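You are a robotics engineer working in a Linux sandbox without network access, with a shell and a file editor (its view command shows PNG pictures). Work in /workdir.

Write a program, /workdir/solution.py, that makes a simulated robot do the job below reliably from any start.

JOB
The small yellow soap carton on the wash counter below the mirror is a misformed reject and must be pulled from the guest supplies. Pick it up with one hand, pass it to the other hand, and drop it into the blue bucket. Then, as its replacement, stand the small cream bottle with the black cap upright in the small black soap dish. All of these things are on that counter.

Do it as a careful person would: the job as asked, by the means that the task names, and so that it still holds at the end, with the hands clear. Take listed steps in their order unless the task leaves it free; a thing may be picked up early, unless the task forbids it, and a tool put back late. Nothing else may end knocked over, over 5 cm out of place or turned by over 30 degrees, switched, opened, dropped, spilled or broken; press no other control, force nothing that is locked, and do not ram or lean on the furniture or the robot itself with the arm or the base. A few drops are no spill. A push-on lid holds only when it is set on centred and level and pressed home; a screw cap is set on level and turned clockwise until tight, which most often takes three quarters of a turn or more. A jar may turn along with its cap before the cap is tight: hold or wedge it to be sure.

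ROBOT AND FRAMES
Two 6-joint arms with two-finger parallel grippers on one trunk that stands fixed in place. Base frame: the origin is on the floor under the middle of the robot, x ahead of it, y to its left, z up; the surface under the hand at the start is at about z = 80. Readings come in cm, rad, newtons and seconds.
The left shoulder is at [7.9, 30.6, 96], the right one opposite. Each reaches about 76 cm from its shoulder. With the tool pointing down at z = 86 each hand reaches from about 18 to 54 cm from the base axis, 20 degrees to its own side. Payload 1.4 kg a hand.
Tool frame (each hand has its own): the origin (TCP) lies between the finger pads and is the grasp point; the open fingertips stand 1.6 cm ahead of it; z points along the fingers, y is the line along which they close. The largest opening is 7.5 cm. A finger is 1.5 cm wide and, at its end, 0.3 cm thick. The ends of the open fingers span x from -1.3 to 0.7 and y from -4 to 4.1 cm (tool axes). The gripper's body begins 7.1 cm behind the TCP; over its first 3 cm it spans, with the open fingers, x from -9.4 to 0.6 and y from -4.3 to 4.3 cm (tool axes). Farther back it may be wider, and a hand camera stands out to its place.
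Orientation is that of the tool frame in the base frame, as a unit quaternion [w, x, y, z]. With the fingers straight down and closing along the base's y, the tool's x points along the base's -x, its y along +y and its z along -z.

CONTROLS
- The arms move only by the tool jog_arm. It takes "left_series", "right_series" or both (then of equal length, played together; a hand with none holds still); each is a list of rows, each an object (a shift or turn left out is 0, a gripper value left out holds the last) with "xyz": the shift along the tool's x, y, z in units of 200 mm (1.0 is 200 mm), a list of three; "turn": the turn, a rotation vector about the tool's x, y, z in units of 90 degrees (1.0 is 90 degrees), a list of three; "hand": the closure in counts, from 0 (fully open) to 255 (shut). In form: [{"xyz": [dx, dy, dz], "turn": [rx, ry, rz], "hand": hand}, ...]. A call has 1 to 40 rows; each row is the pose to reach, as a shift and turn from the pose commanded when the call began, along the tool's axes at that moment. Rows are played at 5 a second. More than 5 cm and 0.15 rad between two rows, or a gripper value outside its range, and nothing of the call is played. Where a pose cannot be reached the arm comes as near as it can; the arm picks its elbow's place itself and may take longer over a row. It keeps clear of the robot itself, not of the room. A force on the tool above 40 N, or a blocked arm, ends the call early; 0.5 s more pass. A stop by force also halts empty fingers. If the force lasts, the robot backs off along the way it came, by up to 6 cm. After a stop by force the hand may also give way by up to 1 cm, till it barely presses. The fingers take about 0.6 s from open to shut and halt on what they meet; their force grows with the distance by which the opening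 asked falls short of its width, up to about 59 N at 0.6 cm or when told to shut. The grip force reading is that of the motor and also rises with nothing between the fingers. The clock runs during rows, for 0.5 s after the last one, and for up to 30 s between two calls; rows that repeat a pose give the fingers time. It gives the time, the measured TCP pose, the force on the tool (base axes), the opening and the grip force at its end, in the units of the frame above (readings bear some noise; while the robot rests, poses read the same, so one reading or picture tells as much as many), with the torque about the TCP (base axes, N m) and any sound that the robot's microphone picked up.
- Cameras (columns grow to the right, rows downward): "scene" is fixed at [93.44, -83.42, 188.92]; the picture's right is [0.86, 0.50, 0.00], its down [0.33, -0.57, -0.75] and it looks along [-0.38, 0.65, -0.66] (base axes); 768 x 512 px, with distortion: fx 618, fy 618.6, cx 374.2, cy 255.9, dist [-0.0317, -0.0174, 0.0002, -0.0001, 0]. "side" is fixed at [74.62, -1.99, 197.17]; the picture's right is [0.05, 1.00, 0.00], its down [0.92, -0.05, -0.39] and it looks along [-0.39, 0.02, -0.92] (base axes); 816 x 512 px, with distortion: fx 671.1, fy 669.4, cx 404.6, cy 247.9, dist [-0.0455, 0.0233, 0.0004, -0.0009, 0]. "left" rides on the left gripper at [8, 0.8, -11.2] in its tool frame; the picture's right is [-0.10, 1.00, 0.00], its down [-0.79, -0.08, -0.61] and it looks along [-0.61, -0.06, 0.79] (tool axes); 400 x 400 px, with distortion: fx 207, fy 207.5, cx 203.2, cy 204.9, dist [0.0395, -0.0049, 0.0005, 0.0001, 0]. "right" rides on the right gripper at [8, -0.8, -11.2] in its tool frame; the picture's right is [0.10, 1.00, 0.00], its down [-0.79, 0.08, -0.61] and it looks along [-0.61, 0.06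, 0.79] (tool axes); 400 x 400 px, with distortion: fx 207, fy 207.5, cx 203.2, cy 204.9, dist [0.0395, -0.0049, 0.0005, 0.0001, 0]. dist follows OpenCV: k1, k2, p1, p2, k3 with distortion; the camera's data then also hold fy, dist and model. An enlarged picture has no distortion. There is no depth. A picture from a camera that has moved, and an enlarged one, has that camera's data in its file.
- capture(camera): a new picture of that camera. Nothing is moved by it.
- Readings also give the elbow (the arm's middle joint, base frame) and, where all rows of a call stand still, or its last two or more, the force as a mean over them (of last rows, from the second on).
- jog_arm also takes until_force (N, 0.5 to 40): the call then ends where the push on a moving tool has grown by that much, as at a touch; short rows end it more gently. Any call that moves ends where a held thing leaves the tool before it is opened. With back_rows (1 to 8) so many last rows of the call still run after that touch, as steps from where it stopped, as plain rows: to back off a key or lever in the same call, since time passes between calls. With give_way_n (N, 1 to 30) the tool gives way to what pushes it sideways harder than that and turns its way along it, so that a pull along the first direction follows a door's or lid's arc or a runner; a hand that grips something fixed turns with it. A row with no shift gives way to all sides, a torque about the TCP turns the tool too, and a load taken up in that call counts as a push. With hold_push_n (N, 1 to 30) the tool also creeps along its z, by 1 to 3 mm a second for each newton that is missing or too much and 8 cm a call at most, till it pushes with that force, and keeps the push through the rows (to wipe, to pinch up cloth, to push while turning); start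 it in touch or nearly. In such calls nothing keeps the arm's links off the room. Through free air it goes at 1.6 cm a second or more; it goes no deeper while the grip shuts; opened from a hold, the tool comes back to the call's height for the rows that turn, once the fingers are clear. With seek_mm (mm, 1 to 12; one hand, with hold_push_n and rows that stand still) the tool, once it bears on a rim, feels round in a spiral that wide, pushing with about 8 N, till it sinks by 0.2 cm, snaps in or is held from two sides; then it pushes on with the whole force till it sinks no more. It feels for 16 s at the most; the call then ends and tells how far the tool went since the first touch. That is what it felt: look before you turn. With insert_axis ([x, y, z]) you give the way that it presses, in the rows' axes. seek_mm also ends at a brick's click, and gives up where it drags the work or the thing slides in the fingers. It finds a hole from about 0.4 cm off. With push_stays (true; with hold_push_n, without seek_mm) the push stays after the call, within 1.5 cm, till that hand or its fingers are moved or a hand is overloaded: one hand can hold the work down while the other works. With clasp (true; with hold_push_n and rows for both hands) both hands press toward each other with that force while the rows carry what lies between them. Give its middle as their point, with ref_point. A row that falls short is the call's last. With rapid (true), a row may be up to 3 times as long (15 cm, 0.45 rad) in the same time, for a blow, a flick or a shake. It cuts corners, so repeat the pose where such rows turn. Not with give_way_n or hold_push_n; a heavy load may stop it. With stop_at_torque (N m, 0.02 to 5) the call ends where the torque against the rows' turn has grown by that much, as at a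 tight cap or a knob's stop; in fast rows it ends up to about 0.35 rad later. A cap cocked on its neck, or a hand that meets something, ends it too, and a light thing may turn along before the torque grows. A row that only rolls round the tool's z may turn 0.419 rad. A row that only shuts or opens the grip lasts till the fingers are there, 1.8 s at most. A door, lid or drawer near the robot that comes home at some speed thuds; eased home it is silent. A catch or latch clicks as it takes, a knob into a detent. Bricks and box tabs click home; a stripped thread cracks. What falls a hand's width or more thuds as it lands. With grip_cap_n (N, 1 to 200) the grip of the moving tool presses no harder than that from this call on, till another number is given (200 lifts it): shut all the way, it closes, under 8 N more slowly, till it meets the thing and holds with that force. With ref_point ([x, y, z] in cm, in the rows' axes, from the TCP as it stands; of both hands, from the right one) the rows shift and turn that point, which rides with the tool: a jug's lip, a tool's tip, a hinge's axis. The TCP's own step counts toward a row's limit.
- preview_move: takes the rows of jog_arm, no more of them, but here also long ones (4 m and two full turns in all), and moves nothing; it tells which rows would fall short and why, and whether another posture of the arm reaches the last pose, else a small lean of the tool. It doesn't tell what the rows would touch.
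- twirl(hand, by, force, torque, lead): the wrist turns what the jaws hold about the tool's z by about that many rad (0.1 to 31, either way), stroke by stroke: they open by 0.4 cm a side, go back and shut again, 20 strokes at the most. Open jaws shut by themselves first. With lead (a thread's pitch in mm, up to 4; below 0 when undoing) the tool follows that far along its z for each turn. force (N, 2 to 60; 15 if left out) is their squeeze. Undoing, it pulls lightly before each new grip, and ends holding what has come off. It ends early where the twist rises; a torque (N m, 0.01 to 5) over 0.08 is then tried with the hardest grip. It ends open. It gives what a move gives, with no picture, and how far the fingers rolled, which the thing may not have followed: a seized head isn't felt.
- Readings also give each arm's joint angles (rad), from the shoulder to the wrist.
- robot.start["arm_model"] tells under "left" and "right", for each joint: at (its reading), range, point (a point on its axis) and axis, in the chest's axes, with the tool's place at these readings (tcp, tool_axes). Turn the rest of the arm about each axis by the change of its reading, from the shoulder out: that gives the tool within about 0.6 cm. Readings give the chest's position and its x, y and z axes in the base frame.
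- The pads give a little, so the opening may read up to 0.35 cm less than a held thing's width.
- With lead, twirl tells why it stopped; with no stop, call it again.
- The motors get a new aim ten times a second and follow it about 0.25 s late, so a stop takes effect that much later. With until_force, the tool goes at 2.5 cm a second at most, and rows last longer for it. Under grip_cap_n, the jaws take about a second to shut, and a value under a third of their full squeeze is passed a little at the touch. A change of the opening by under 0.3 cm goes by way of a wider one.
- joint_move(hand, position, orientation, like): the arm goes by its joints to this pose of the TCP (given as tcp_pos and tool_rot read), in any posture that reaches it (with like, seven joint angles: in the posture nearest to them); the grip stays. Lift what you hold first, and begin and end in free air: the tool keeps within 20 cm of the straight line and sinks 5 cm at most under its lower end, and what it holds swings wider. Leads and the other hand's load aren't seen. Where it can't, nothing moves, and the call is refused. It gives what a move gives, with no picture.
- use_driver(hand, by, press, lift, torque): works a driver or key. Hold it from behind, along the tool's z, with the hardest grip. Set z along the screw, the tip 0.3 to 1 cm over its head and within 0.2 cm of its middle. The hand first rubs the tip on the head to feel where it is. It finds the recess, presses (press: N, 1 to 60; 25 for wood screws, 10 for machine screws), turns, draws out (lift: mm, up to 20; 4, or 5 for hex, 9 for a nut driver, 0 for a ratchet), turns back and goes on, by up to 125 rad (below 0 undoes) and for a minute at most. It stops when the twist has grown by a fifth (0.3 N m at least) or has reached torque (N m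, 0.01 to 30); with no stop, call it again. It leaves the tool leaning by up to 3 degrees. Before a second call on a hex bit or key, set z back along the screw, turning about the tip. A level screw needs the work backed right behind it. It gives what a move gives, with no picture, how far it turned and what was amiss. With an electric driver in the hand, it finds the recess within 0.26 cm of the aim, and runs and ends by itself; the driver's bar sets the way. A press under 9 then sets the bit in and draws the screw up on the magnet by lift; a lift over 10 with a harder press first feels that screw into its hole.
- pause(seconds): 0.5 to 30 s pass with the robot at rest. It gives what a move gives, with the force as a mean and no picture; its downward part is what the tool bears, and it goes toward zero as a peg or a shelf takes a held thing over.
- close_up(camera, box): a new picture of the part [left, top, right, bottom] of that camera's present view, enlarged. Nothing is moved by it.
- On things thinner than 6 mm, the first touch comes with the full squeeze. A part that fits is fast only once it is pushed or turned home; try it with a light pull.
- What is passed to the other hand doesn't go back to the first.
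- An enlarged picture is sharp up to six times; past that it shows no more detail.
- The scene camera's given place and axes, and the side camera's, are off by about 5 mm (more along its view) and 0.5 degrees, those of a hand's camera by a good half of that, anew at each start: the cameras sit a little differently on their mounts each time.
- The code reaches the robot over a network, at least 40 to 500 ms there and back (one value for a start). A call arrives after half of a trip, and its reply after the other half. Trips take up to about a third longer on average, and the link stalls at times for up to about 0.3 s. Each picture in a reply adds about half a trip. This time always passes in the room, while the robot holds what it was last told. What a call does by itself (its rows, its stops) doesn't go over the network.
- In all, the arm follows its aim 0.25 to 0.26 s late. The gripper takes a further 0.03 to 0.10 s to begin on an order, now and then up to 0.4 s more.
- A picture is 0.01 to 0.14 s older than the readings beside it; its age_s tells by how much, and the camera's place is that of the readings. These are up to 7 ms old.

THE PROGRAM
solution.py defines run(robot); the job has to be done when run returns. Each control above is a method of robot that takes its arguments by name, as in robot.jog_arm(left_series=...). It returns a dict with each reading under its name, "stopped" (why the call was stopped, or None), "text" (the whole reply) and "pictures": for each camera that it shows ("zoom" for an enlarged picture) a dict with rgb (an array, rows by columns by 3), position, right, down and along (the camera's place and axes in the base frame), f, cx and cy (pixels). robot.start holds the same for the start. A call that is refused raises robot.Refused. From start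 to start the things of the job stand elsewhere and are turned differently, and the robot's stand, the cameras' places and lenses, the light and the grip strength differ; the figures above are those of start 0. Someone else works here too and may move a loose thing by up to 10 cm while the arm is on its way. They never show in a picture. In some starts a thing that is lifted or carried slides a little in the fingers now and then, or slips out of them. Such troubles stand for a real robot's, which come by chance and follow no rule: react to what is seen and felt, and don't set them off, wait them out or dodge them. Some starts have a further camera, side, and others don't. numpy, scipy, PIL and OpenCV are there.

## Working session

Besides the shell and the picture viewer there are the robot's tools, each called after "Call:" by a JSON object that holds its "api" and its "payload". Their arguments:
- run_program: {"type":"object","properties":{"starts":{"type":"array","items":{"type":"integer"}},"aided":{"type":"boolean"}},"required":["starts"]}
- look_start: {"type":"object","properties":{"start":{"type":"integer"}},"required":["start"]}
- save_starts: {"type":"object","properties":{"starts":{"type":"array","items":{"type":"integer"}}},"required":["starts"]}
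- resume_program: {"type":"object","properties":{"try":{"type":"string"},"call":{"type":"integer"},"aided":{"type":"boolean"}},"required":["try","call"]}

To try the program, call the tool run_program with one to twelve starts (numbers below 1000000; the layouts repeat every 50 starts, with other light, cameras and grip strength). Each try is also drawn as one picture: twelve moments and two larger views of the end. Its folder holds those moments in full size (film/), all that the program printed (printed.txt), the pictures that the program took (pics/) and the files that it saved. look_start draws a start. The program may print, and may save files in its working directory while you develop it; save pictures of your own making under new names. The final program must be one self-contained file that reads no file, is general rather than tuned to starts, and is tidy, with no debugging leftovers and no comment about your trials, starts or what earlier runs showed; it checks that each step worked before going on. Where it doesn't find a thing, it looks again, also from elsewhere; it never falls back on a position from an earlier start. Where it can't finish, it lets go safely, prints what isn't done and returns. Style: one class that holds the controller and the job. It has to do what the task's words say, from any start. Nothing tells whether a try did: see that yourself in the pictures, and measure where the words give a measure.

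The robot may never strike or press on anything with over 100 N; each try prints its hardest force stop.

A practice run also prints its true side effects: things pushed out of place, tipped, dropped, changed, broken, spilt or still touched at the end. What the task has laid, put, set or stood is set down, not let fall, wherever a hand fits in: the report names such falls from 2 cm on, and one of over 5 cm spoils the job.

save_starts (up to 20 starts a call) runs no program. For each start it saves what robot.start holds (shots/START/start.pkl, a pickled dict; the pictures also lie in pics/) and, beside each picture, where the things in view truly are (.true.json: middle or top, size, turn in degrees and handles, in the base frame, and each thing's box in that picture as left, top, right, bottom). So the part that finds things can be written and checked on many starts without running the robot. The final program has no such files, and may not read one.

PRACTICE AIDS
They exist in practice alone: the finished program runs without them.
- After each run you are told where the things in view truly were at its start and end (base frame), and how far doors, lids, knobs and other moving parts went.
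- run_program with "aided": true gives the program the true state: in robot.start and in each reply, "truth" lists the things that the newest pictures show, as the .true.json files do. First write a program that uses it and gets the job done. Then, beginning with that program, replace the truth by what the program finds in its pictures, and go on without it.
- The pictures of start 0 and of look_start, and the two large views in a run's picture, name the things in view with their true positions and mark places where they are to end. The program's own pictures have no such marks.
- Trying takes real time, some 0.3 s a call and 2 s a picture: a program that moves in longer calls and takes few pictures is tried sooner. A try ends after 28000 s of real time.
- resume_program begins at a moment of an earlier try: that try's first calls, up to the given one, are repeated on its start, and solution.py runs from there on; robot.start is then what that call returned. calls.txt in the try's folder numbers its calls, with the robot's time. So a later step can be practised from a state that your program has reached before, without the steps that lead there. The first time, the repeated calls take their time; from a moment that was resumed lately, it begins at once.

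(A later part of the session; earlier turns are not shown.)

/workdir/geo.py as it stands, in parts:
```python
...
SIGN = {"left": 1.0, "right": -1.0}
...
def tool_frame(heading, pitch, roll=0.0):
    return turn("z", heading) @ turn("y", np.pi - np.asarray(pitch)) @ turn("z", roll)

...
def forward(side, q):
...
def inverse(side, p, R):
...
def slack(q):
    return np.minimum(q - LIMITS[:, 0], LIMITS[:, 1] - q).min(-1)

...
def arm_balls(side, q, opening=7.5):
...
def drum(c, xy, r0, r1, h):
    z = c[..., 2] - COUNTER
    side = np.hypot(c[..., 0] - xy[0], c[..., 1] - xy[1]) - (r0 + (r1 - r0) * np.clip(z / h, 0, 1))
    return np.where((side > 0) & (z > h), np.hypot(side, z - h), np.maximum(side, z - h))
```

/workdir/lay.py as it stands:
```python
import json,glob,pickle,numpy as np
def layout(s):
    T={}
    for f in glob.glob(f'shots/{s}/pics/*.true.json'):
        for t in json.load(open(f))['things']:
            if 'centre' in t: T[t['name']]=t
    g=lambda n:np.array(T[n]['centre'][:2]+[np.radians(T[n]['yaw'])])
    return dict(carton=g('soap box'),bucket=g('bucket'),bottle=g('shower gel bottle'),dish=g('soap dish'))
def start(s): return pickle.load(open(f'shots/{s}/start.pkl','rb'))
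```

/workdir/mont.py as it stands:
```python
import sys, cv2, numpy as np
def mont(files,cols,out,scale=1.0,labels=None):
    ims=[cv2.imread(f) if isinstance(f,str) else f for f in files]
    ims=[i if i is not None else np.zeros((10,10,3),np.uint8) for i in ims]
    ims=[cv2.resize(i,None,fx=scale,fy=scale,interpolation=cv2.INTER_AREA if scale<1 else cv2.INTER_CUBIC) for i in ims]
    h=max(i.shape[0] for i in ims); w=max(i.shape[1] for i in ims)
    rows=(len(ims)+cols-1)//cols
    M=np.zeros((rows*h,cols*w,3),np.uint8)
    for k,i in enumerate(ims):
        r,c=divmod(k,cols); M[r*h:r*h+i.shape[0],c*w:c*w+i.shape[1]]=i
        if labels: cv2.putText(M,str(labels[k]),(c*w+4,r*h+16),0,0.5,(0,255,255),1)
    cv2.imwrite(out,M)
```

```bash
cd /workdir; cat > feas2.py <<'E'
from geo import *
from lay import *
import time
np.set_printoptions(precision=2,suppress=True,linewidth=200)
rad=np.radians
def clear(side,q,L,skip,opening=7.5):
    c,r=arm_balls(side,q,opening)
    d=[(c[...,2]-80-r).min(-1)]
    for n,(r0,r1,h) in dict(bucket=(10.3,15,26.6),bottle=(1.6,1.6,9.3),dish=(5.4,5.4,1.6)).items():
        if n not in skip: d.append((drum(c,L[n],r0,r1,h)-r).min(-1))
    return np.min(d,0),c,r
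rng=np.random.default_rng(0)
N=300000
for s in [0,3,12,10,19,16]:
  L=layout(s)
  for th in [15,45]:
    t=rad(th); u=np.array([-np.cos(t),0,np.sin(t)]);v=np.array([0,1.,0]);n=np.cross(u,v)
    cen=1.0*u-1.05*n
    P=rng.uniform([49,-20,88],[57,6,125],(N,3))
    R=tool_frame(rng.uniform(rad(-30),rad(120),N),rng.uniform(0,rad(120),N),rng.uniform(-np.pi,np.pi,N))
    q=inverse('right',P,R); k=slack(q)>0.2; P=P[k];R=R[k];q=q[k]
    for name,z,y in [('A+',-u,n),('A-',-u,-n)]+[(f'B{f}{sg}',-u*np.cos(rad(f))+n*np.sin(rad(f)),sg*v) for f in (0,30,60) for sg in (1,-1)]:
        Rr=np.c_[np.cross(y,z),y,z]; pr=cen+2.1*u
        R2=R@Rr;P2=P+R@pr
        q2=inverse('left',P2,R2);q3=inverse('left',P2-5*R2[...,2],R2);k=(slack(q2)>0.2)&(slack(q3)>0.2)
        if not k.any(): print(s,th,name,'none');continue
        a,ca,ra=clear('right',q[k],L,[]);b,cb,rb=clear('left',q2[k],L,[])
        ok=np.minimum(a,b)>3.5
        if not ok.any(): print(s,th,name,'collide');continue
        i=np.flatnonzero(ok)[np.argmin(P[k][ok,2])]
        d=np.linalg.norm(ca[i][:,None]-cb[i][None],axis=-1)-ra[:,None]-rb[None]
        print(s,th,name,ok.sum(),'p',P[k][i],'zR',R[k][i][:,2],'zL',R2[k][i][:,2],'xL',R2[k][i][:,0],'self',round(d[8:,8:].min(),1),round(d.min(),1))
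E
python3 feas2.py | grep -v none
```

```text
0 15 A+ collide
0 15 A- 1180 p [ 49.48 -13.74  94.59] zR [ 0.4   0.91 -0.09] zL [ 0.37 -0.52 -0.77] xL [-0.77  0.29 -0.57] self 1.8 1.5
0 15 B01 1155 p [ 51.05 -19.37 102.21] zR [ 0.33  0.94 -0.02] zL [ 0.82 -0.57  0.03] xL [-0.57 -0.82  0.01] self 4.9 0.5
0 15 B0-1 1725 p [ 50.14 -18.01  90.91] zR [ 0.47  0.84 -0.25] zL [ 0.4  -0.7  -0.59] xL [ 0.6   0.69 -0.42] self 0.3 0.3
0 15 B301 518 p [ 50.43 -14.34 111.19] zR [ 0.56  0.83 -0.09] zL [ 0.11 -0.96 -0.27] xL [-0.89 -0.21  0.4 ] self 6.0 0.4
0 15 B30-1 890 p [ 50.49 -19.37  91.52] zR [ 0.31  0.94 -0.16] zL [ 0.35 -0.91 -0.23] xL [ 0.78  0.42 -0.46] self 4.4 0.4
0 15 B601 99 p [ 52.78 -12.4  113.44] zR [0.19 0.97 0.12] zL [ 0.07 -0.99 -0.09] xL [-0.99 -0.05 -0.12] self 6.5 0.7
0 15 B60-1 212 p [ 52.63 -16.21 108.16] zR [0.38 0.92 0.06] zL [-0.18 -0.96 -0.22] xL [ 0.81 -0.01 -0.59] self 6.2 0.7
0 45 A+ collide
0 45 A- 415 p [ 50.87 -19.37 104.84] zR [ 0.36  0.93 -0.06] zL [ 0.32 -0.9  -0.3 ] xL [-0.48  0.13 -0.87] self 4.5 3.0
0 45 B01 442 p [ 50.95 -18.26 109.35] zR [0.39 0.92 0.1 ] zL [ 0.35 -0.89 -0.31] xL [-0.9  -0.41  0.17] self 7.0 0.2
0 45 B0-1 743 p [ 54.23 -18.59 104.98] zR [ 0.44  0.89 -0.15] zL [ 0.16 -0.93 -0.33] xL [ 0.78  0.32 -0.54] self 4.7 0.2
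0 45 B301 77 p [ 50.03 -10.86 115.4 ] zR [0.26 0.96 0.04] zL [-0.01 -1.   -0.09] xL [-0.98 -0.01  0.19] self 7.6 0.3
0 45 B30-1 178 p [ 50.95 -18.26 109.35] zR [0.39 0.92 0.1 ] zL [-0.15 -0.97 -0.18] xL [ 0.95 -0.09 -0.3 ] self 6.8 0.3
0 45 B601 39 p [ 56.48 -10.43 114.77] zR [0.23 0.97 0.09] zL [ 0.03 -1.   -0.07] xL [1.   0.02 0.07] self 7.2 0.5
0 45 B60-1 36 p [ 53.1    1.33 115.63] zR [0.07 0.99 0.11] zL [ 0.17 -0.98 -0.04] xL [-0.94 -0.16 -0.31] self 7.6 0.8
3 15 A+ 30 p [ 50.13 -14.29  92.93] zR [-0.05  0.39 -0.92] zL [ 0.5  -0.86 -0.11] xL [0.86 0.48 0.15] self 1.8 1.5
3 15 A- 2646 p [ 49.59 -18.25  88.21] zR [ 0.04  0.68 -0.73] zL [ 0.2  -0.87 -0.44] xL [-0.97 -0.13 -0.18] self 1.8 1.5
3 15 B01 1669 p [ 54.31 -10.87  90.77] zR [ 0.29  0.96 -0.06] zL [ 0.67 -0.51 -0.54] xL [-0.48 -0.85  0.21] self 4.9 0.5
3 15 B0-1 3227 p [ 51.05 -12.84  88.12] zR [-0.12  0.65 -0.75] zL [ 0.31 -0.85 -0.44] xL [-0.04  0.45 -0.89] self 0.3 0.3
3 15 B301 644 p [ 54.9  -19.64  91.54] zR [ 0.38  0.92 -0.15] zL [ 0.36 -0.93 -0.08] xL [-0.89 -0.36  0.29] self 6.0 0.4
3 15 B30-1 1364 p [ 51.48 -15.92  88.47] zR [ 0.35  0.9  -0.24] zL [ 0.3  -0.94 -0.16] xL [ 0.8   0.34 -0.5 ] self 4.4 0.4
3 15 B601 103 p [ 50.51 -14.41 111.83] zR [0.37 0.92 0.14] zL [-0.12 -0.99 -0.11] xL [-0.98  0.14 -0.15] self 6.5 0.7
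3 15 B60-1 296 p [ 50.54 -15.61  93.44] zR [ 0.24  0.96 -0.13] zL [-0.01 -1.    0.02] xL [ 0.91 -0.01 -0.41] self 6.2 0.7
3 45 A+ 6 p [ 53.35 -19.86  94.34] zR [ 0.09  0.67 -0.74] zL [ 0.09 -0.99  0.07] xL [0.97 0.1  0.21] self 4.5 3.0
3 45 A- 785 p [ 49.86 -19.56  90.59] zR [ 0.27  0.86 -0.43] zL [ 0.08 -0.97 -0.24] xL [-0.89  0.05 -0.46] self 4.5 3.0
3 45 B01 518 p [ 50.39 -18.63  91.24] zR [ 0.35  0.93 -0.1 ] zL [ 0.3 -0.9 -0.3] xL [-0.8  -0.41  0.44] self 7.0 0.2
3 45 B0-1 1117 p [ 50.56 -13.8   89.65] zR [ 0.42  0.89 -0.15] zL [ 0.31 -0.95 -0.07] xL [ 0.91  0.31 -0.28] self 4.7 0.2
3 45 B301 81 p [ 51.51 -12.45 111.43] zR [0.2  0.97 0.12] zL [ 0.03 -0.97 -0.25] xL [-0.87 -0.14  0.47] self 7.6 0.3
3 45 B30-1 214 p [ 49.53 -18.81  95.09] zR [ 0.36  0.93 -0.05] zL [-0.1  -0.99  0.07] xL [ 0.99 -0.1   0.09] self 6.8 0.3
3 45 B601 91 p [ 49.54 -19.64  93.47] zR [ 0.36  0.91 -0.19] zL [-0.17 -0.99  0.03] xL [ 0.76 -0.15 -0.63] self 7.2 0.5
3 45 B60-1 32 p [ 49.25  -7.62 112.26] zR [0.09 0.99 0.15] zL [ 0.05 -1.    0.07] xL [-0.53 -0.09 -0.85] self 7.6 0.8
12 15 A+ collide
12 15 A- 710 p [ 51.81 -19.15  98.08] zR [ 0.39  0.92 -0.02] zL [ 0.68 -0.58 -0.45] xL [-0.44  0.17 -0.88] self 1.8 1.5
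12 15 B01 898 p [ 53.29 -15.06 111.75] zR [0.44 0.88 0.17] zL [ 0.69 -0.55 -0.47] xL [-0.64 -0.76 -0.05] self 4.9 0.5
12 15 B0-1 1299 p [ 50.85 -11.55 106.37] zR [0.17 0.98 0.08] zL [ 0.82 -0.37 -0.44] xL [ 0.4   0.92 -0.03] self 0.3 0.3
12 15 B301 434 p [ 50.54 -19.49 112.9 ] zR [0.5  0.86 0.11] zL [ 0.26 -0.95 -0.16] xL [-0.97 -0.26  0.  ] self 6.0 0.4
12 15 B30-1 697 p [ 52.77 -16.98 110.15] zR [0.43 0.9  0.02] zL [ 0.28 -0.91 -0.31] xL [ 0.88  0.37 -0.29] self 4.4 0.4
12 15 B601 71 p [ 49.18  -4.6  115.67] zR [0.16 0.96 0.24] zL [ 0.09 -0.96 -0.28] xL [-0.98 -0.13  0.13] self 6.5 0.7
12 15 B60-1 174 p [ 50.91 -19.32 112.94] zR [ 0.36  0.92 -0.15] zL [-0.16 -0.99  0.01] xL [ 0.82 -0.14 -0.56] self 6.2 0.7
12 45 A+ collide
12 45 A- 331 p [ 54.52  -0.73 113.88] zR [ 0.04  0.96 -0.27] zL [ 0.41 -0.85 -0.33] xL [-0.78 -0.14 -0.61] self 4.5 3.0
12 45 B01 377 p [ 49.14 -19.58 113.22] zR [0.42 0.89 0.15] zL [ 0.32 -0.88 -0.34] xL [-0.92 -0.38  0.12] self 7.0 0.2
12 45 B0-1 663 p [ 49.13 -11.48 110.5 ] zR [0.28 0.94 0.19] zL [ 0.3  -0.72 -0.63] xL [ 0.7   0.61 -0.37] self 4.7 0.2
12 45 B301 54 p [ 52.59  -8.14 116.85] zR [0.23 0.97 0.11] zL [ 0.03 -0.99 -0.11] xL [-1.   -0.03 -0.01] self 7.6 0.3
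12 45 B30-1 150 p [ 49.14 -19.58 113.22] zR [0.42 0.89 0.15] zL [-0.18 -0.96 -0.23] xL [ 0.96 -0.11 -0.27] self 6.8 0.3
12 45 B601 66 p [ 53.69  -5.75 117.36] zR [ 0.13  0.99 -0.09] zL [ 0.11 -0.99 -0.  ] xL [ 0.92  0.11 -0.36] self 7.2 0.5
12 45 B60-1 31 p [ 52.03  -2.6  115.98] zR [0.11 0.97 0.21] zL [ 0.14 -0.98 -0.13] xL [-0.94 -0.09 -0.33] self 7.6 0.8
10 15 A+ collide
10 15 A- 1238 p [ 50.56 -18.39  89.33] zR [ 0.45  0.88 -0.17] zL [ 0.59 -0.68 -0.43] xL [-0.51  0.1  -0.85] self 1.8 1.5
10 15 B01 1075 p [ 50.56 -18.39  89.33] zR [ 0.45  0.88 -0.17] zL [ 0.59 -0.68 -0.43] xL [-0.62 -0.73  0.29] self 4.9 0.5
10 15 B0-1 1709 p [ 49.65 -10.8   89.06] zR [ 0.14  0.97 -0.22] zL [ 0.75 -0.48 -0.46] xL [ 0.35  0.87 -0.35] self 0.3 0.3
10 15 B301 465 p [ 50.34 -18.53 113.49] zR [ 0.34  0.94 -0.11] zL [ 0.4  -0.91 -0.1 ] xL [-0.87 -0.41  0.26] self 6.0 0.4
10 15 B30-1 778 p [ 49.03  -6.4  106.2 ] zR [0.29 0.94 0.16] zL [ 0.21 -0.7  -0.68] xL [ 0.63  0.63 -0.45] self 4.4 0.4
10 15 B601 77 p [ 51.38 -13.3  115.16] zR [0.32 0.94 0.11] zL [-0.1  -0.99  0.02] xL [-0.86  0.08 -0.5 ] self 6.5 0.7
10 15 B60-1 209 p [ 50.08  -9.82 111.6 ] zR [0.2  0.97 0.15] zL [ 0.03 -0.96 -0.28] xL [ 0.88  0.15 -0.44] self 6.2 0.7
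10 45 A+ collide
10 45 A- 394 p [ 50.38 -19.71 103.01] zR [0.37 0.93 0.02] zL [ 0.39 -0.92 -0.1 ] xL [-0.11  0.07 -0.99] self 4.5 3.0
10 45 B01 409 p [ 50.42 -19.62 111.88] zR [0.41 0.91 0.03] zL [ 0.31 -0.9  -0.29] xL [-0.89 -0.39  0.25] self 7.0 0.2
10 45 B0-1 718 p [ 51.87  -8.21 109.17] zR [0.11 0.99 0.12] zL [ 0.35 -0.68 -0.65] xL [ 0.5   0.72 -0.48] self 4.7 0.2
10 45 B301 65 p [ 52.8   -6.94 116.07] zR [0.18 0.97 0.18] zL [ 0.07 -0.99 -0.09] xL [-0.94 -0.03 -0.34] self 7.6 0.3
10 45 B30-1 166 p [ 50.42 -19.62 111.88] zR [0.41 0.91 0.03] zL [-0.17 -0.98 -0.13] xL [ 0.92 -0.12 -0.36] self 6.8 0.3
10 45 B601 47 p [ 53.02 -17.59 116.43] zR [ 0.36  0.93 -0.  ] zL [-0.11 -0.99  0.04] xL [ 0.98 -0.1   0.16] self 7.2 0.5
10 45 B60-1 33 p [ 51.41   0.04 116.78] zR [-0.04  1.    0.08] zL [ 0.3  -0.95 -0.06] xL [-0.95 -0.29 -0.09] self 7.6 0.8
19 15 A+ 47 p [ 49.01 -18.43  90.73] zR [-0.05  0.4  -0.91] zL [ 0.26 -0.95 -0.15] xL [0.96 0.26 0.06] self 1.8 1.5
19 15 A- 5044 p [ 55.45 -14.08  88.01] zR [ 0.66  0.51 -0.55] zL [ 0.1  -0.95 -0.3 ] xL [-0.7   0.15 -0.7 ] self 1.8 1.5
19 15 B01 2595 p [ 55.93 -10.77  88.96] zR [ 0.41  0.85 -0.34] zL [ 0.37 -0.72 -0.59] xL [-0.53 -0.68  0.5 ] self 4.9 0.5
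19 15 B0-1 5653 p [52.47 -7.61 88.01] zR [ 0.58  0.63 -0.52] zL [ 0.21 -0.91 -0.37] xL [ 0.65  0.41 -0.64] self 0.3 0.3
19 15 B301 1045 p [ 52.61 -15.86  90.66] zR [ 0.29  0.95 -0.1 ] zL [ 0.39 -0.89 -0.24] xL [-0.8  -0.46  0.38] self 6.0 0.4
19 15 B30-1 2423 p [ 54.37 -19.66  88.12] zR [ 0.21  0.9  -0.39] zL [ 0.14 -0.95 -0.29] xL [ 0.44  0.32 -0.84] self 4.4 0.4
19 15 B601 162 p [ 52.2  -11.02  91.89] zR [ 0.24  0.97 -0.04] zL [ 0.01 -1.   -0.04] xL [-0.95 -0.02  0.32] self 6.5 0.7
19 15 B60-1 557 p [ 52.61 -15.86  90.66] zR [ 0.29  0.95 -0.1 ] zL [-0.06 -1.   -0.02] xL [ 0.89 -0.04 -0.46] self 6.2 0.7
19 45 A+ 45 p [ 50.99 -14.83  90.89] zR [-0.1   0.8  -0.59] zL [ 0.2  -0.97 -0.15] xL [0.98 0.19 0.1 ] self 4.5 3.0
19 45 A- 1773 p [ 49.57 -15.71  88.55] zR [ 0.54  0.72 -0.44] zL [-0.17 -0.97 -0.18] xL [-0.78  0.25 -0.57] self 4.5 3.0
19 45 B01 863 p [ 52.44 -16.86  90.98] zR [ 0.33  0.94 -0.09] zL [ 0.33 -0.9  -0.29] xL [-0.8  -0.43  0.43] self 7.0 0.2
19 45 B0-1 2220 p [50.22 -8.29 88.59] zR [ 0.31  0.92 -0.25] zL [ 0.31 -0.93 -0.2 ] xL [ 0.75  0.36 -0.55] self 4.7 0.2
19 45 B301 126 p [ 49.28 -12.04  94.93] zR [ 0.35  0.93 -0.03] zL [-0.1  -0.99 -0.01] xL [-0.98  0.1   0.16] self 7.6 0.3
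19 45 B30-1 454 p [49.26 -5.39 89.77] zR [ 0.19  0.98 -0.05] zL [ 0.06 -1.   -0.04] xL [ 0.94  0.06 -0.32] self 6.8 0.3
19 45 B601 310 p [ 53.26 -16.28  91.27] zR [ 0.27  0.95 -0.15] zL [-0.03 -1.    0.08] xL [ 0.95 -0.05 -0.29] self 7.2 0.5
19 45 B60-1 78 p [ 50.83 -15.07  95.93] zR [0.32 0.94 0.05] zL [-0.16 -0.98  0.15] xL [-0.67 -0.   -0.74] self 7.6 0.8
16 15 A+ 19 p [ 49.18 -17.8   91.75] zR [-0.04  0.46 -0.88] zL [ 0.12 -0.97 -0.22] xL [0.99 0.12 0.02] self 1.8 1.5
16 15 A- 2785 p [55.06 -9.6  88.43] zR [ 0.17  0.91 -0.38] zL [ 0.71 -0.58 -0.39] xL [-0.6  -0.21 -0.77] self 1.8 1.5
16 15 B01 1743 p [ 49.05 -18.71  88.93] zR [ 0.62  0.73 -0.28] zL [ 0.22 -0.77 -0.6 ] xL [-0.7  -0.55  0.45] self 4.9 0.5
16 15 B0-1 3630 p [ 55.59 -11.03  88.05] zR [ 0.45  0.79 -0.41] zL [ 0.47 -0.79 -0.39] xL [ 0.59  0.61 -0.53] self 0.3 0.3
16 15 B301 714 p [ 51.07 -17.94  92.96] zR [ 0.32  0.95 -0.02] zL [ 0.41 -0.89 -0.19] xL [-0.87 -0.44  0.22] self 6.0 0.4
16 15 B30-1 1537 p [ 49.77 -15.08  88.88] zR [ 0.13  0.91 -0.39] zL [ 0.22 -0.93 -0.29] xL [ 0.4   0.35 -0.84] self 4.4 0.4
16 15 B601 103 p [ 49.41 -10.58 111.46] zR [0.24 0.96 0.14] zL [ 0.02 -0.99 -0.14] xL [-1.   -0.02 -0.01] self 6.5 0.7
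16 15 B60-1 299 p [ 49.84 -13.82  93.56] zR [ 0.14  0.97 -0.2 ] zL [ 0.06 -1.    0.03] xL [ 0.77  0.02 -0.64] self 6.2 0.7
16 45 A+ 3 p [ 49.89 -17.94  97.11] zR [ 0.19  0.69 -0.7 ] zL [ 0.03 -1.    0.04] xL [0.96 0.04 0.29] self 4.5 3.0
16 45 A- 824 p [ 49.21 -19.96  89.46] zR [ 0.34  0.89 -0.31] zL [ 0.21 -0.95 -0.22] xL [-0.7   0.02 -0.72] self 4.5 3.0
16 45 B01 631 p [ 49.05 -13.93 102.56] zR [0.32 0.94 0.09] zL [ 0.23 -0.77 -0.59] xL [-0.68 -0.56  0.47] self 7.0 0.2
16 45 B0-1 1353 p [ 49.21 -19.96  89.46] zR [ 0.34  0.89 -0.31] zL [ 0.21 -0.95 -0.22] xL [ 0.69  0.31 -0.66] self 4.7 0.2
16 45 B301 86 p [ 51.42 -10.09 111.88] zR [0.23 0.96 0.13] zL [ 0.01 -1.   -0.04] xL [-0.93  0.   -0.36] self 7.6 0.3
16 45 B30-1 247 p [ 49.05 -13.93 102.56] zR [0.32 0.94 0.09] zL [-0.14 -0.95 -0.28] xL [ 0.71  0.1  -0.7 ] self 6.8 0.3
16 45 B601 89 p [ 49.62 -19.85 104.86] zR [ 0.15  0.93 -0.33] zL [ 0.08 -0.98  0.2 ] xL [ 0.84 -0.05 -0.54] self 7.2 0.5
16 45 B60-1 40 p [ 49.18  -8.44 114.39] zR [0.24 0.96 0.15] zL [-0.   -1.   -0.04] xL [-0.9   0.02 -0.43] self 7.6 0.8
```

```bash
cd /workdir
cat > exp1.py <<'E'

import pickle, time
rad = np.radians
def R_of(q): return Rotation.from_quat([q[1], q[2], q[3], q[0]]).as_matrix()
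class X:
    def __init__(s, robot):
        s.robot = robot; s.pose = {}; s.read(robot.start); s.aim = dict(s.pose); s.rng = np.random.default_rng(0); s.log = []
        T = {t['name']: t for t in robot.start['truth'] if 'centre' in t}
        g = lambda n: np.array(T[n]['centre'][:2] + [np.radians(T[n]['yaw'])])
        s.L = dict(carton=g('soap box'), bucket=g('bucket'), bottle=g('shower gel bottle'), dish=g('soap dish'))
    def read(s, r):
        s.r = r
        for side in SIGN: s.pose[side] = (np.array(r[side + '_tcp_pos']), R_of(r[side + '_tool_rot']))
    def clear(s, side, q, skip=()):
        c, r = arm_balls(side, q)
        d = [(c[..., 2] - 80 - r).min(-1) + 2]
        for n, (r0, r1, h) in dict(bucket=(10.3, 15, 26.6), bottle=(1.6, 1.6, 9.3), dish=(5.4, 5.4, 1.6), carton=(3.7, 3.7, 1.7)).items():
            if n not in skip: d.append((drum(c, s.L[n], r0, r1, h) - r).min(-1))
        return np.min(d, 0)
    def follow(s, side, P, R, **o):
        for i in range(0, len(P), 40):
            p0, R0 = s.aim[side]
            rows = [dict(xyz=((p - p0) @ R0 / 20).tolist(), turn=(Rotation.from_matrix(R0.T @ r).as_rotvec() / (np.pi / 2)).tolist()) for p, r in zip(P[i:i+40], R[i:i+40])]
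            r = s.robot.jog_arm(**{side + '_series': rows}, **o); s.read(r)
            s.aim[side] = (P[i:i+40][-1], R[i:i+40][-1])
            if r['stopped']: print('stopped', r['stopped']); s.aim[side] = s.pose[side]
            for k in r:
                if 'reach' in k: print(k, r[k])
    def travel(s, side, p, R):
        q0 = inverse(side, *s.pose[side]); q1 = inverse(side, p, R)
        t = np.linspace(0, 1, 25)[:, None]
        B = np.hstack([3 * t * (1 - t) ** 2, 3 * t * t * (1 - t)])
        mean = np.zeros((2, 6)); sd = np.full((2, 6), 0.6)
        for it in range(8):
            v = mean + sd * s.rng.normal(size=(120, 2, 6)); v[0] = mean
            Q = q0 + t * (q1 - q0) + B @ v
            cost = np.linalg.norm(np.diff(Q, axis=1), axis=-1).sum(-1) + (np.maximum(6 - s.clear(side, Q), 0) ** 2).mean(-1) + 100 * np.maximum(0.1 - slack(Q), 0).mean(-1)
            e = v[np.argsort(cost)[:12]]; mean, sd = e.mean(0), e.std(0) * 1.2
        for n in range(4, 200):
            t = np.linspace(0, 1, n)[:, None]; t = t * t * (3 - 2 * t)
            Q = q0 + t * (q1 - q0) + np.hstack([3 * t * (1 - t) ** 2, 3 * t * t * (1 - t)]) @ mean
            P, RR, _ = forward(side, Q)
            if np.linalg.norm(np.diff(P, axis=0), axis=1).max() < 3 and Rotation.from_matrix(RR[1:] @ RR[:-1].transpose(0, 2, 1)).magnitude().max() < 0.11: break
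        print('travel', n, 'clear', s.clear(side, Q).min().round(1))
        s.follow(side, P[1:], RR[1:]); s.err(side, 'travel')
    def err(s, side, tag):
        print(f'  {tag} t={s.r["time_s"]}', (s.pose[side][0] - s.aim[side][0]).round(2), np.degrees(Rotation.from_matrix(s.pose[side][1] @ s.aim[side][1].T).as_rotvec()).round(1), s.r[side + '_wrist_force'])
    def shift(s, side, d, n=1):
        p, R = s.aim[side]
        s.follow(side, [p + np.array(d) * (k + 1) / n for k in range(n)], [R] * n); s.err(side, f'shift {np.round(d,1)}')
    def snap(s, tag, cams):
        for c in cams:
            h, w = s.robot.start['pictures'][c]['rgb'].shape[:2]
            z = s.robot.close_up(camera=c, box=[0, 0, w, h])
            s.log.append(dict(tag=tag, cam=c, pic=z['pictures']['zoom'], truth=z.get('truth'), pose=dict(s.pose), r={k: v for k, v in s.r.items() if k not in ('pictures', 'text', 'truth')}))
def run(robot):
    s = X(robot); L = s.L; side = 'right'
    s.travel(side, np.array([32, -32, 106.]), tool_frame(rad(20), rad(25)))
    s.snap('park', ['scene', 'side', 'right'])
    H, P = [a.ravel() for a in np.meshgrid(L['carton'][2] + np.arange(4) * np.pi / 2, rad(np.arange(15, 51, 5)))]
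    R = tool_frame(H, P); u = np.c_[np.cos(H), np.sin(H), 0 * H]
    p = np.r_[L['carton'][:2], 81.9] - (1.0 + np.sin(P))[:, None] * u
    q = inverse(side, p, R); q2 = inverse(side, p + [0, 0, 9], R)
    sc = np.minimum(np.minimum(s.clear(side, q2), s.clear(side, inverse(side, p + [0, 0, 3], R), ['carton'])), 3) - 100 * (np.minimum(slack(q), slack(q2)) < 0.12) - abs(P - 0.5)
    i = sc.argmax(); print('carton', np.degrees([H[i], P[i]]), sc[i])
    s.travel(side, p[i] + [0, 0, 9], R[i]); s.snap('carton9', ['right'])
    s.shift(side, [0, 0, -4], 3); s.snap('carton5', ['right'])
    for d in [[0,0,.5]]*5 + [[0,0,-.5]]*5 + [[0,.4,0]]*3 + [[0,-.4,0]]*3 + [[.4,0,0]]*3 + [[-.4,0,0]]*3: s.shift(side, d)
    s.read(robot.pause(seconds=2)); s.err(side, 'pause')
    s.snap('carton5b', ['right'])
    s.shift(side, [0, 0, -2.5], 3); s.snap('carton2', ['right', 'scene', 'side'])
    s.shift(side, [0, 0, 6], 3)
    H, P = [a.ravel() for a in np.meshgrid(rad(np.arange(-20, 80, 5)), rad(np.arange(35, 66, 5)))]
    R = tool_frame(H, P); u = np.c_[np.cos(H), np.sin(H), 0 * H]; p = np.r_[L['bottle'][:2], 85.6] + 0 * u
    q = inverse(side, p, R); q2 = inverse(side, p - 9 * u + [0, 0, 4], R)
    sc = np.minimum(np.minimum(s.clear(side, q2), s.clear(side, q, ['bottle', 'carton'])), 4) - 100 * (np.minimum(slack(q), slack(q2)) < 0.15) - abs(P - 0.8)
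    i = sc.argmax(); print('bottle', np.degrees([H[i], P[i]]), sc[i])
    s.travel(side, p[i] - 9 * u[i] + [0, 0, 4], R[i]); s.snap('bottle9', ['right'])
    s.shift(side, 4 * u[i] - [0, 0, 2], 3); s.snap('bottle5', ['right'])
    s.shift(side, [0, 0, 5], 3)
    h = np.arctan2(L['dish'][1] + 30, L['dish'][0] - 6)
    s.travel(side, np.r_[L['dish'][:2], 92.], tool_frame(h, P[i])); s.snap('dish6', ['right'])
    s.shift(side, [0, 0, -3], 3); s.snap('dish3', ['right', 'scene', 'side'])
    pickle.dump(s.log, open('log.pkl', 'wb'))
E
cat geo.py exp1.py > solution.py
```

```text
(no output)
```

Call:
{"api": "run_program", "payload": {"starts": [0,3], "aided": true}}

```text
start 0: the program ran to its end; ended at 50 s after 48 calls; force stops 0; side effects: none; picture: runs/004_start0/film.png
truly, at the start (base frame, cm): soap box middle [46.9, -5.3, 80.8], turned -72.0 degrees; bucket middle [49.9, 17.9, 93.2], turned -179.0 degrees; shower gel bottle middle [53.0, -12.6, 84.5], turned -174.0 degrees; soap dish top [47.6, -28.8, 80.5], turned 114.0 degrees; soap dish middle [47.6, -28.8, 80.8], turned 114.0 degrees; bucket handle middle [49.6, 31.2, 103.8], turned to 93.0 degrees (shut 93.0, open -93.0); bottle cap middle [53.0, -12.6, 88.6], turned -174.0 degrees; towel ring middle [31.0, -45.0, 67.0], turned to 0.0 degrees (shut 0.0, open 100.0); squeegee middle [70.3, 51.8, 81.2], turned 90.0 degrees; top drawer middle [58.2, 45.2, 58.0], slid to 0.0 (shut 0.0, open 38.0); cleaning cloth middle [78.6, -39.5, 81.8], its own corners [[77.1, -31.4, 80.7], [78.5, -43.7, 81.4], [78.6, -38.8, 83.1], [78.0, -34.6, 80.9]], 35% lying open; round tray middle [79.2, -39.5, 81.5], turned -90.0 degrees; sponge middle [79.0, 44.0, 81.6]
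truly, at the end (base frame, cm): soap box middle [53.8, -2.4, 80.8], turned -72.0 degrees; bucket middle [49.9, 17.9, 93.2], turned -179.0 degrees; shower gel bottle middle [53.0, -12.6, 84.5], turned -174.0 degrees; soap dish top [47.6, -28.8, 80.5], turned 114.0 degrees; soap dish middle [47.6, -28.8, 80.8], turned 114.0 degrees; bottle cap middle [53.0, -12.6, 88.6], turned -174.0 degrees; bucket handle middle [49.6, 31.2, 103.8], turned to 93.0 degrees (shut 93.0, open -93.0); towel ring middle [31.0, -45.0, 67.0], turned to 0.0 degrees (shut 0.0, open 100.0); squeegee middle [70.3, 51.8, 81.2], turned 90.0 degrees; cleaning cloth middle [78.6, -39.5, 81.8], its own corners [[77.1, -31.4, 80.7], [78.5, -43.7, 81.4], [78.6, -38.8, 83.1], [78.0, -34.6, 80.9]], 35% lying open; round tray middle [79.2, -39.5, 81.5], turned -90.0 degrees; top drawer middle [58.2, 45.2, 58.0], slid to 0.0 (shut 0.0, open 38.0); sponge middle [79.0, 44.0, 81.6]
truly, parts that move: bucket handle turns from 93 (shut) to -93 (open) degrees: 93 at the start, 93 to 93 on the way, 93 at the end; towel ring turns from 0 (shut) to 100 (open) degrees: 0 at the start, 0 to 0 on the way, 0 at the end; top drawer slides from 0 (shut) to 380 (open) mm: 0 at the start, 0 to 0 on the way, 0 at the end
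3 -0.8] [-3.5, -1.8, -0.9]
  shift [0.  0.  0.5] t=12.7 [ 0.22 -0.21  0.13] [-0.2 -0.  -0.8] [-8.4, -4.4, -1.1]
  shift [0.  0.  0.5] t=13.5 [ 0.11 -0.27 -0.07] [-0.3  0.2 -0.8] [-2.9, -2.2, -1.6]
  shift [0.  0.  0.5] t=14.2 [ 0.1  -0.27 -0.2 ] [-0.3  0.3 -0.8] [-1.2, -0.6, -0.5]
  shift [0.  0.  0.5] t=15.0 [ 0.04 -0.26 -0.32] [-0.4  0.3 -0.8] [-2.2, -1.7, -2.2]
  shift [ 0.   0.  -0.5] t=15.7 [ 0.14 -0.2   0.14] [-0.3  0.1 -0.8] [0.1, 0.1, -0.7]
  shift [ 0.   0.  -0.5] t=16.5 [ 0.16 -0.17  0.2 ] [-0.2 -0.  -0.7] [3.8, 2.1, 0.9]
  shift [ 0.   0.  -0.5] t=17.2 [ 0.06 -0.26  0.08] [-0.3  0.1 -0.8] [2.7, 0.4, 0.7]
  shift [ 0.   0.  -0.5] t=18.0 [ 0.07 -0.26  0.23] [-0.2  0.1 -0.7] [2.8, -0.2, 0.4]
  shift [ 0.   0.  -0.5] t=18.8 [ 0.08 -0.22  0.38] [-0.2 -0.  -0.7] [1.1, 1.3, 0.2]
  shift [0.  0.4 0. ] t=19.6 [ 0.06 -0.33  0.37] [-0.2 -0.1 -0.5] [-8.6, -3.2, -0.3]
  shift [0.  0.4 0. ] t=20.3 [ 0.13 -0.37  0.4 ] [ 0.1 -0.4 -0.1] [-6.0, -2.5, -0.7]
  shift [0.  0.4 0. ] t=21.1 [ 0.03 -0.43  0.36] [ 0.1 -0.3  0.1] [-1.4, -0.6, -0.7]
  shift [ 0.  -0.4  0. ] t=21.9 [ 0.12 -0.15  0.33] [ 0.1 -0.4 -0.1] [2.8, 0.9, 2.1]
  shift [ 0.  -0.4  0. ] t=22.6 [0.08 0.05 0.2 ] [ 0.1 -0.1  0.1] [7.4, 3.6, 1.1]
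  shift [ 0.  -0.4  0. ] t=23.4 [0.15 0.15 0.05] [-0.1 -0.1 -0. ] [4.2, 2.2, 1.0]
  shift [0.4 0.  0. ] t=24.1 [-0.13 -0.03  0.22] [-0.1 -0.1 -0. ] [-12.1, -4.4, -3.0]
  shift [0.4 0.  0. ] t=24.9 [0.01 0.1  0.52] [ 0.2 -0.6  0. ] [-7.5, -2.0, -1.6]
  shift [0.4 0.  0. ] t=25.6 [-0.03  0.17  0.42] [ 0.1 -0.5 -0. ] [-7.0, -3.0, -1.3]
  shift [-0.4  0.   0. ] t=26.4 [ 0.02  0.11 -0.02] [-0.1  0.1  0. ] [10.6, 3.4, 1.2]
  shift [-0.4  0.   0. ] t=27.1 [-0.07 -0.06 -0.62] [-0.5  0.8  0. ] [5.3, 1.1, 0.5]
  shift [-0.4  0.   0. ] t=27.9 [ 0.07 -0.09 -0.53] [-0.4  0.5  0.1] [8.1, 2.8, 1.0]
  pause t=30.4 [ 0.05 -0.09 -0.54] [-0.4  0.6  0.1] [6.0, 2.1, 0.7]
  shift [ 0.   0.  -2.5] t=31.7 [ 0.02 -0.12  0.09] [-0.1 -0.1 -0. ] [5.3, 1.4, -0.1]
  shift [0 0 6] t=33.1 [-0.23 -0.24 -0.74] [-0.5  0.8  0. ] [-1.5, -0.7, -2.3]
bottle [-20.  45.] 3.9853981633974485
travel 41 clear 3.4
  travel t=41.8 [ 0.19 -0.02  0.52] [0.5 0.2 0.2] [-1.0, -0.8, 1.6]
  shift [ 3.8 -1.4 -2. ] t=43.0 [-0.32 -0.19  0.24] [-0.4  0.2 -0.1] [-3.7, -0.9, 1.5]
  shift [0 0 5] t=44.3 [ 0.05 -0.   -0.81] [-0.5  0.6 -0.2] [0.6, -0.4, -2.4]
travel 17 clear 3.9
  travel t=48.3 [-0.09 -0.03 -0.22] [ 0.   1.  -0.3] [5.1, 1.3, 0.7]
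  shift [ 0  0 -3] t=49.5 [ 0.07 -0.    0.53] [ 0.  -0.2 -0.3] [0.9, -0.7, 1.8]

start 3: the program ran to its end; ended at 47 s after 48 calls; force stops 0; side effects: none; picture: runs/004_start3/film.png
truly, at the start (base frame, cm): soap box middle [54.3, -8.9, 80.8], turned 91.0 degrees; bucket middle [60.6, 20.2, 93.2], turned 84.0 degrees; shower gel bottle middle [64.1, -0.6, 84.5], turned -107.0 degrees; soap dish top [57.2, -34.2, 80.5], turned -59.0 degrees; soap dish middle [57.2, -34.2, 80.8], turned -59.0 degrees; towel ring middle [36.0, -45.0, 67.0], turned to 0.0 degrees (shut 0.0, open 100.0); bottle cap middle [64.1, -0.6, 88.6], turned -107.0 degrees
truly, at the end (base frame, cm): soap box middle [54.3, -8.9, 80.8], turned 91.0 degrees; bucket middle [60.6, 20.2, 93.2], turned 84.0 degrees; shower gel bottle middle [64.1, -0.6, 84.5], turned -107.0 degrees; soap dish top [57.2, -34.2, 80.5], turned -59.0 degrees; soap dish middle [57.2, -34.2, 80.8], turned -59.0 degrees; cleaning cloth middle [83.6, -39.5, 81.8], its own corners [[82.1, -31.4, 80.7], [83.5, -43.7, 81.4], [83.6, -38.8, 83.1], [83.0, -34.6, 80.9]], 35% lying open; round tray middle [84.2, -39.5, 81.5], turned -90.0 degrees; towel ring middle [36.0, -45.0, 67.0], turned to 0.0 degrees (shut 0.0, open 100.0); bottle cap middle [64.1, -0.6, 88.6], turned -107.0 degrees
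truly, parts that move: towel ring turns from 0 (shut) to 100 (open) degrees: 0 at the start, 0 to 0 on the way, 0 at the end; bucket handle turns from 93 (shut) to -93 (open) degrees: 93 at the start, 93 to 93 on the way, 93 at the end; basin stopper slides from 0 (shut) to 13 (open) mm: 13 at the start, 13 to 13 on the way, 13 at the end
 1.1 -0.5] [-2.5, -1.5, -3.0]
  shift [0.  0.  0.5] t=11.0 [ 0.04 -0.27 -0.4 ] [-0.4  0.3 -0.4] [5.5, 1.2, -0.6]
  shift [0.  0.  0.5] t=12.0 [-0.02 -0.21 -0.35] [-0.5  0.2 -0.4] [-12.0, -2.9, -2.9]
  shift [0.  0.  0.5] t=12.8 [-0.01 -0.21 -0.18] [-0.6  0.1 -0.3] [-5.2, -2.2, -2.0]
  shift [0.  0.  0.5] t=13.7 [-0.06 -0.23 -0.11] [-0.5 -0.2 -0.5] [1.1, -0.2, 0.0]
  shift [ 0.   0.  -0.5] t=14.5 [-0.05 -0.24  0.06] [-0.5  0.  -0.4] [3.9, 1.3, 0.5]
  shift [ 0.   0.  -0.5] t=15.3 [-0.04 -0.19  0.02] [-0.5  0.2 -0.4] [9.0, 1.4, 2.4]
  shift [ 0.   0.  -0.5] t=16.2 [-0.14 -0.27 -0.27] [-0.6  0.6 -0.5] [4.6, 0.3, 0.3]
  shift [ 0.   0.  -0.5] t=17.0 [-0.14 -0.29 -0.38] [-0.7  0.7 -0.5] [7.5, 2.2, 0.9]
  shift [ 0.   0.  -0.5] t=17.9 [-0.1  -0.24 -0.32] [-0.8  0.6 -0.5] [9.2, 1.9, 1.0]
  shift [0.  0.4 0. ] t=18.7 [ 0.08 -0.32  0.09] [-0.5 -0.  -0.3] [2.7, -0.3, -0.6]
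  shift [0.  0.4 0. ] t=19.5 [-0.02 -0.26  0.18] [-0.4 -0.   0.1] [-7.6, -2.1, 0.2]
  shift [0.  0.4 0. ] t=20.4 [ 0.18 -0.19  0.44] [-0.1 -0.7  0.1] [-7.9, -2.5, -0.9]
  shift [ 0.  -0.4  0. ] t=21.2 [ 0.01 -0.05  0.05] [-0.3 -0.1 -0.1] [2.3, 0.8, 1.0]
  shift [ 0.  -0.4  0. ] t=22.0 [-0.27  0.13 -0.57] [-0.6  0.8 -0.1] [7.1, 2.6, 0.7]
  shift [ 0.  -0.4  0. ] t=22.9 [-0.2   0.13 -0.6 ] [-0.7  0.8 -0.1] [6.6, 2.6, 0.6]
  shift [0.4 0.  0. ] t=23.7 [-0.08  0.15  0.4 ] [-0.3 -0.4 -0.2] [-12.6, -2.3, -1.5]
  shift [0.4 0.  0. ] t=24.5 [-0.06  0.2   0.41] [-0.3 -0.5 -0.2] [-9.9, -2.2, -1.5]
  shift [0.4 0.  0. ] t=25.4 [-0.08  0.1   0.41] [-0.3 -0.5 -0.2] [-10.7, -2.5, -2.0]
  shift [-0.4  0.   0. ] t=26.2 [-0.29 -0.07 -0.74] [-0.8  1.  -0.2] [7.5, 2.8, 0.4]
  shift [-0.4  0.   0. ] t=27.1 [-0.19 -0.15 -0.81] [-0.9  0.9 -0.2] [9.3, 2.3, 1.1]
  shift [-0.4  0.   0. ] t=27.9 [-0.14 -0.17 -0.71] [-0.8  0.8 -0.1] [9.7, 2.9, 0.8]
  pause t=30.5 [-0.15 -0.17 -0.71] [-0.8  0.9 -0.1] [7.4, 2.5, 0.0]
  shift [ 0.   0.  -2.5] t=32.0 [-0.09 -0.15 -0.48] [-0.7  0.6 -0.2] [9.9, 3.5, 0.3]
  shift [0 0 6] t=33.9 [0.23 0.02 0.62] [-0.1 -1.2 -0.1] [-11.0, -2.6, -1.9]
bottle [65. 55.] 3.840068911403119
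travel 10 clear 6.7
  travel t=36.7 [ 0.06  0.02 -0.73] [-0.5  0.5  0.1] [11.5, 1.6, 0.4]
  shift [ 1.7  3.6 -2. ] t=38.1 [-0.24 -0.29  0.28] [ 0.2 -0.2  0.2] [-13.2, -3.4, 0.3]
  shift [0 0 5] t=39.6 [-0.15 -0.15 -1.  ] [-0.1  0.6  0.4] [4.6, -0.4, -1.4]
travel 22 clear 3.9
  travel t=44.8 [ 0.01  0.16 -0.52] [-0.2  0.7  0.7] [7.9, 0.1, -1.2]
  shift [ 0  0 -3] t=46.2 [0.05 0.14 0.54] [-0.2 -0.6  0.6] [1.7, -0.8, 2.8]
```

```bash
cd /workdir; python3 -c "
from ov import *
ims=[];lab=[]
for s in (0,3):
    log=pickle.load(open(f'runs/004_start{s}/log.pkl','rb'))
    for l in log:
        if l['cam']=='right':
            ims.append(l['pic']['rgb'][:,:,::-1].copy());lab.append(f'{s} '+l['tag'])
        if s==0: print(l['tag'],l['cam'],l['r']['time_s'],[t['centre'] for t in l['truth'] if t['name']=='soap box'])
mont(ims,5,'v/m1.png',0.85,lab)
"
```

```text
park scene 2.6 [[46.9, -5.3, 80.8]]
park side 2.6 [[46.9, -5.3, 80.8]]
park right 2.6 [[46.9, -5.3, 80.8]]
carton9 right 9.9 [[46.9, -5.3, 80.8]]
carton5 right 11.1 [[46.9, -5.3, 80.8]]
carton5b right 30.4 [[53.8, -2.4, 80.8]]
carton2 right 31.7 [[53.8, -2.4, 80.8]]
carton2 scene 31.7 [[53.8, -2.4, 80.8]]
carton2 side 31.7 [[53.8, -2.4, 80.8]]
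bottle9 right 41.8 [[53.8, -2.4, 80.8]]
bottle5 right 43.0 [[53.8, -2.4, 80.8]]
dish6 right 48.3 [[53.8, -2.4, 80.8]]
dish3 right 49.5 [[53.8, -2.4, 80.8]]
dish3 scene 49.5 [[53.8, -2.4, 80.8]]
dish3 side 49.5 [[53.8, -2.4, 80.8]]
```

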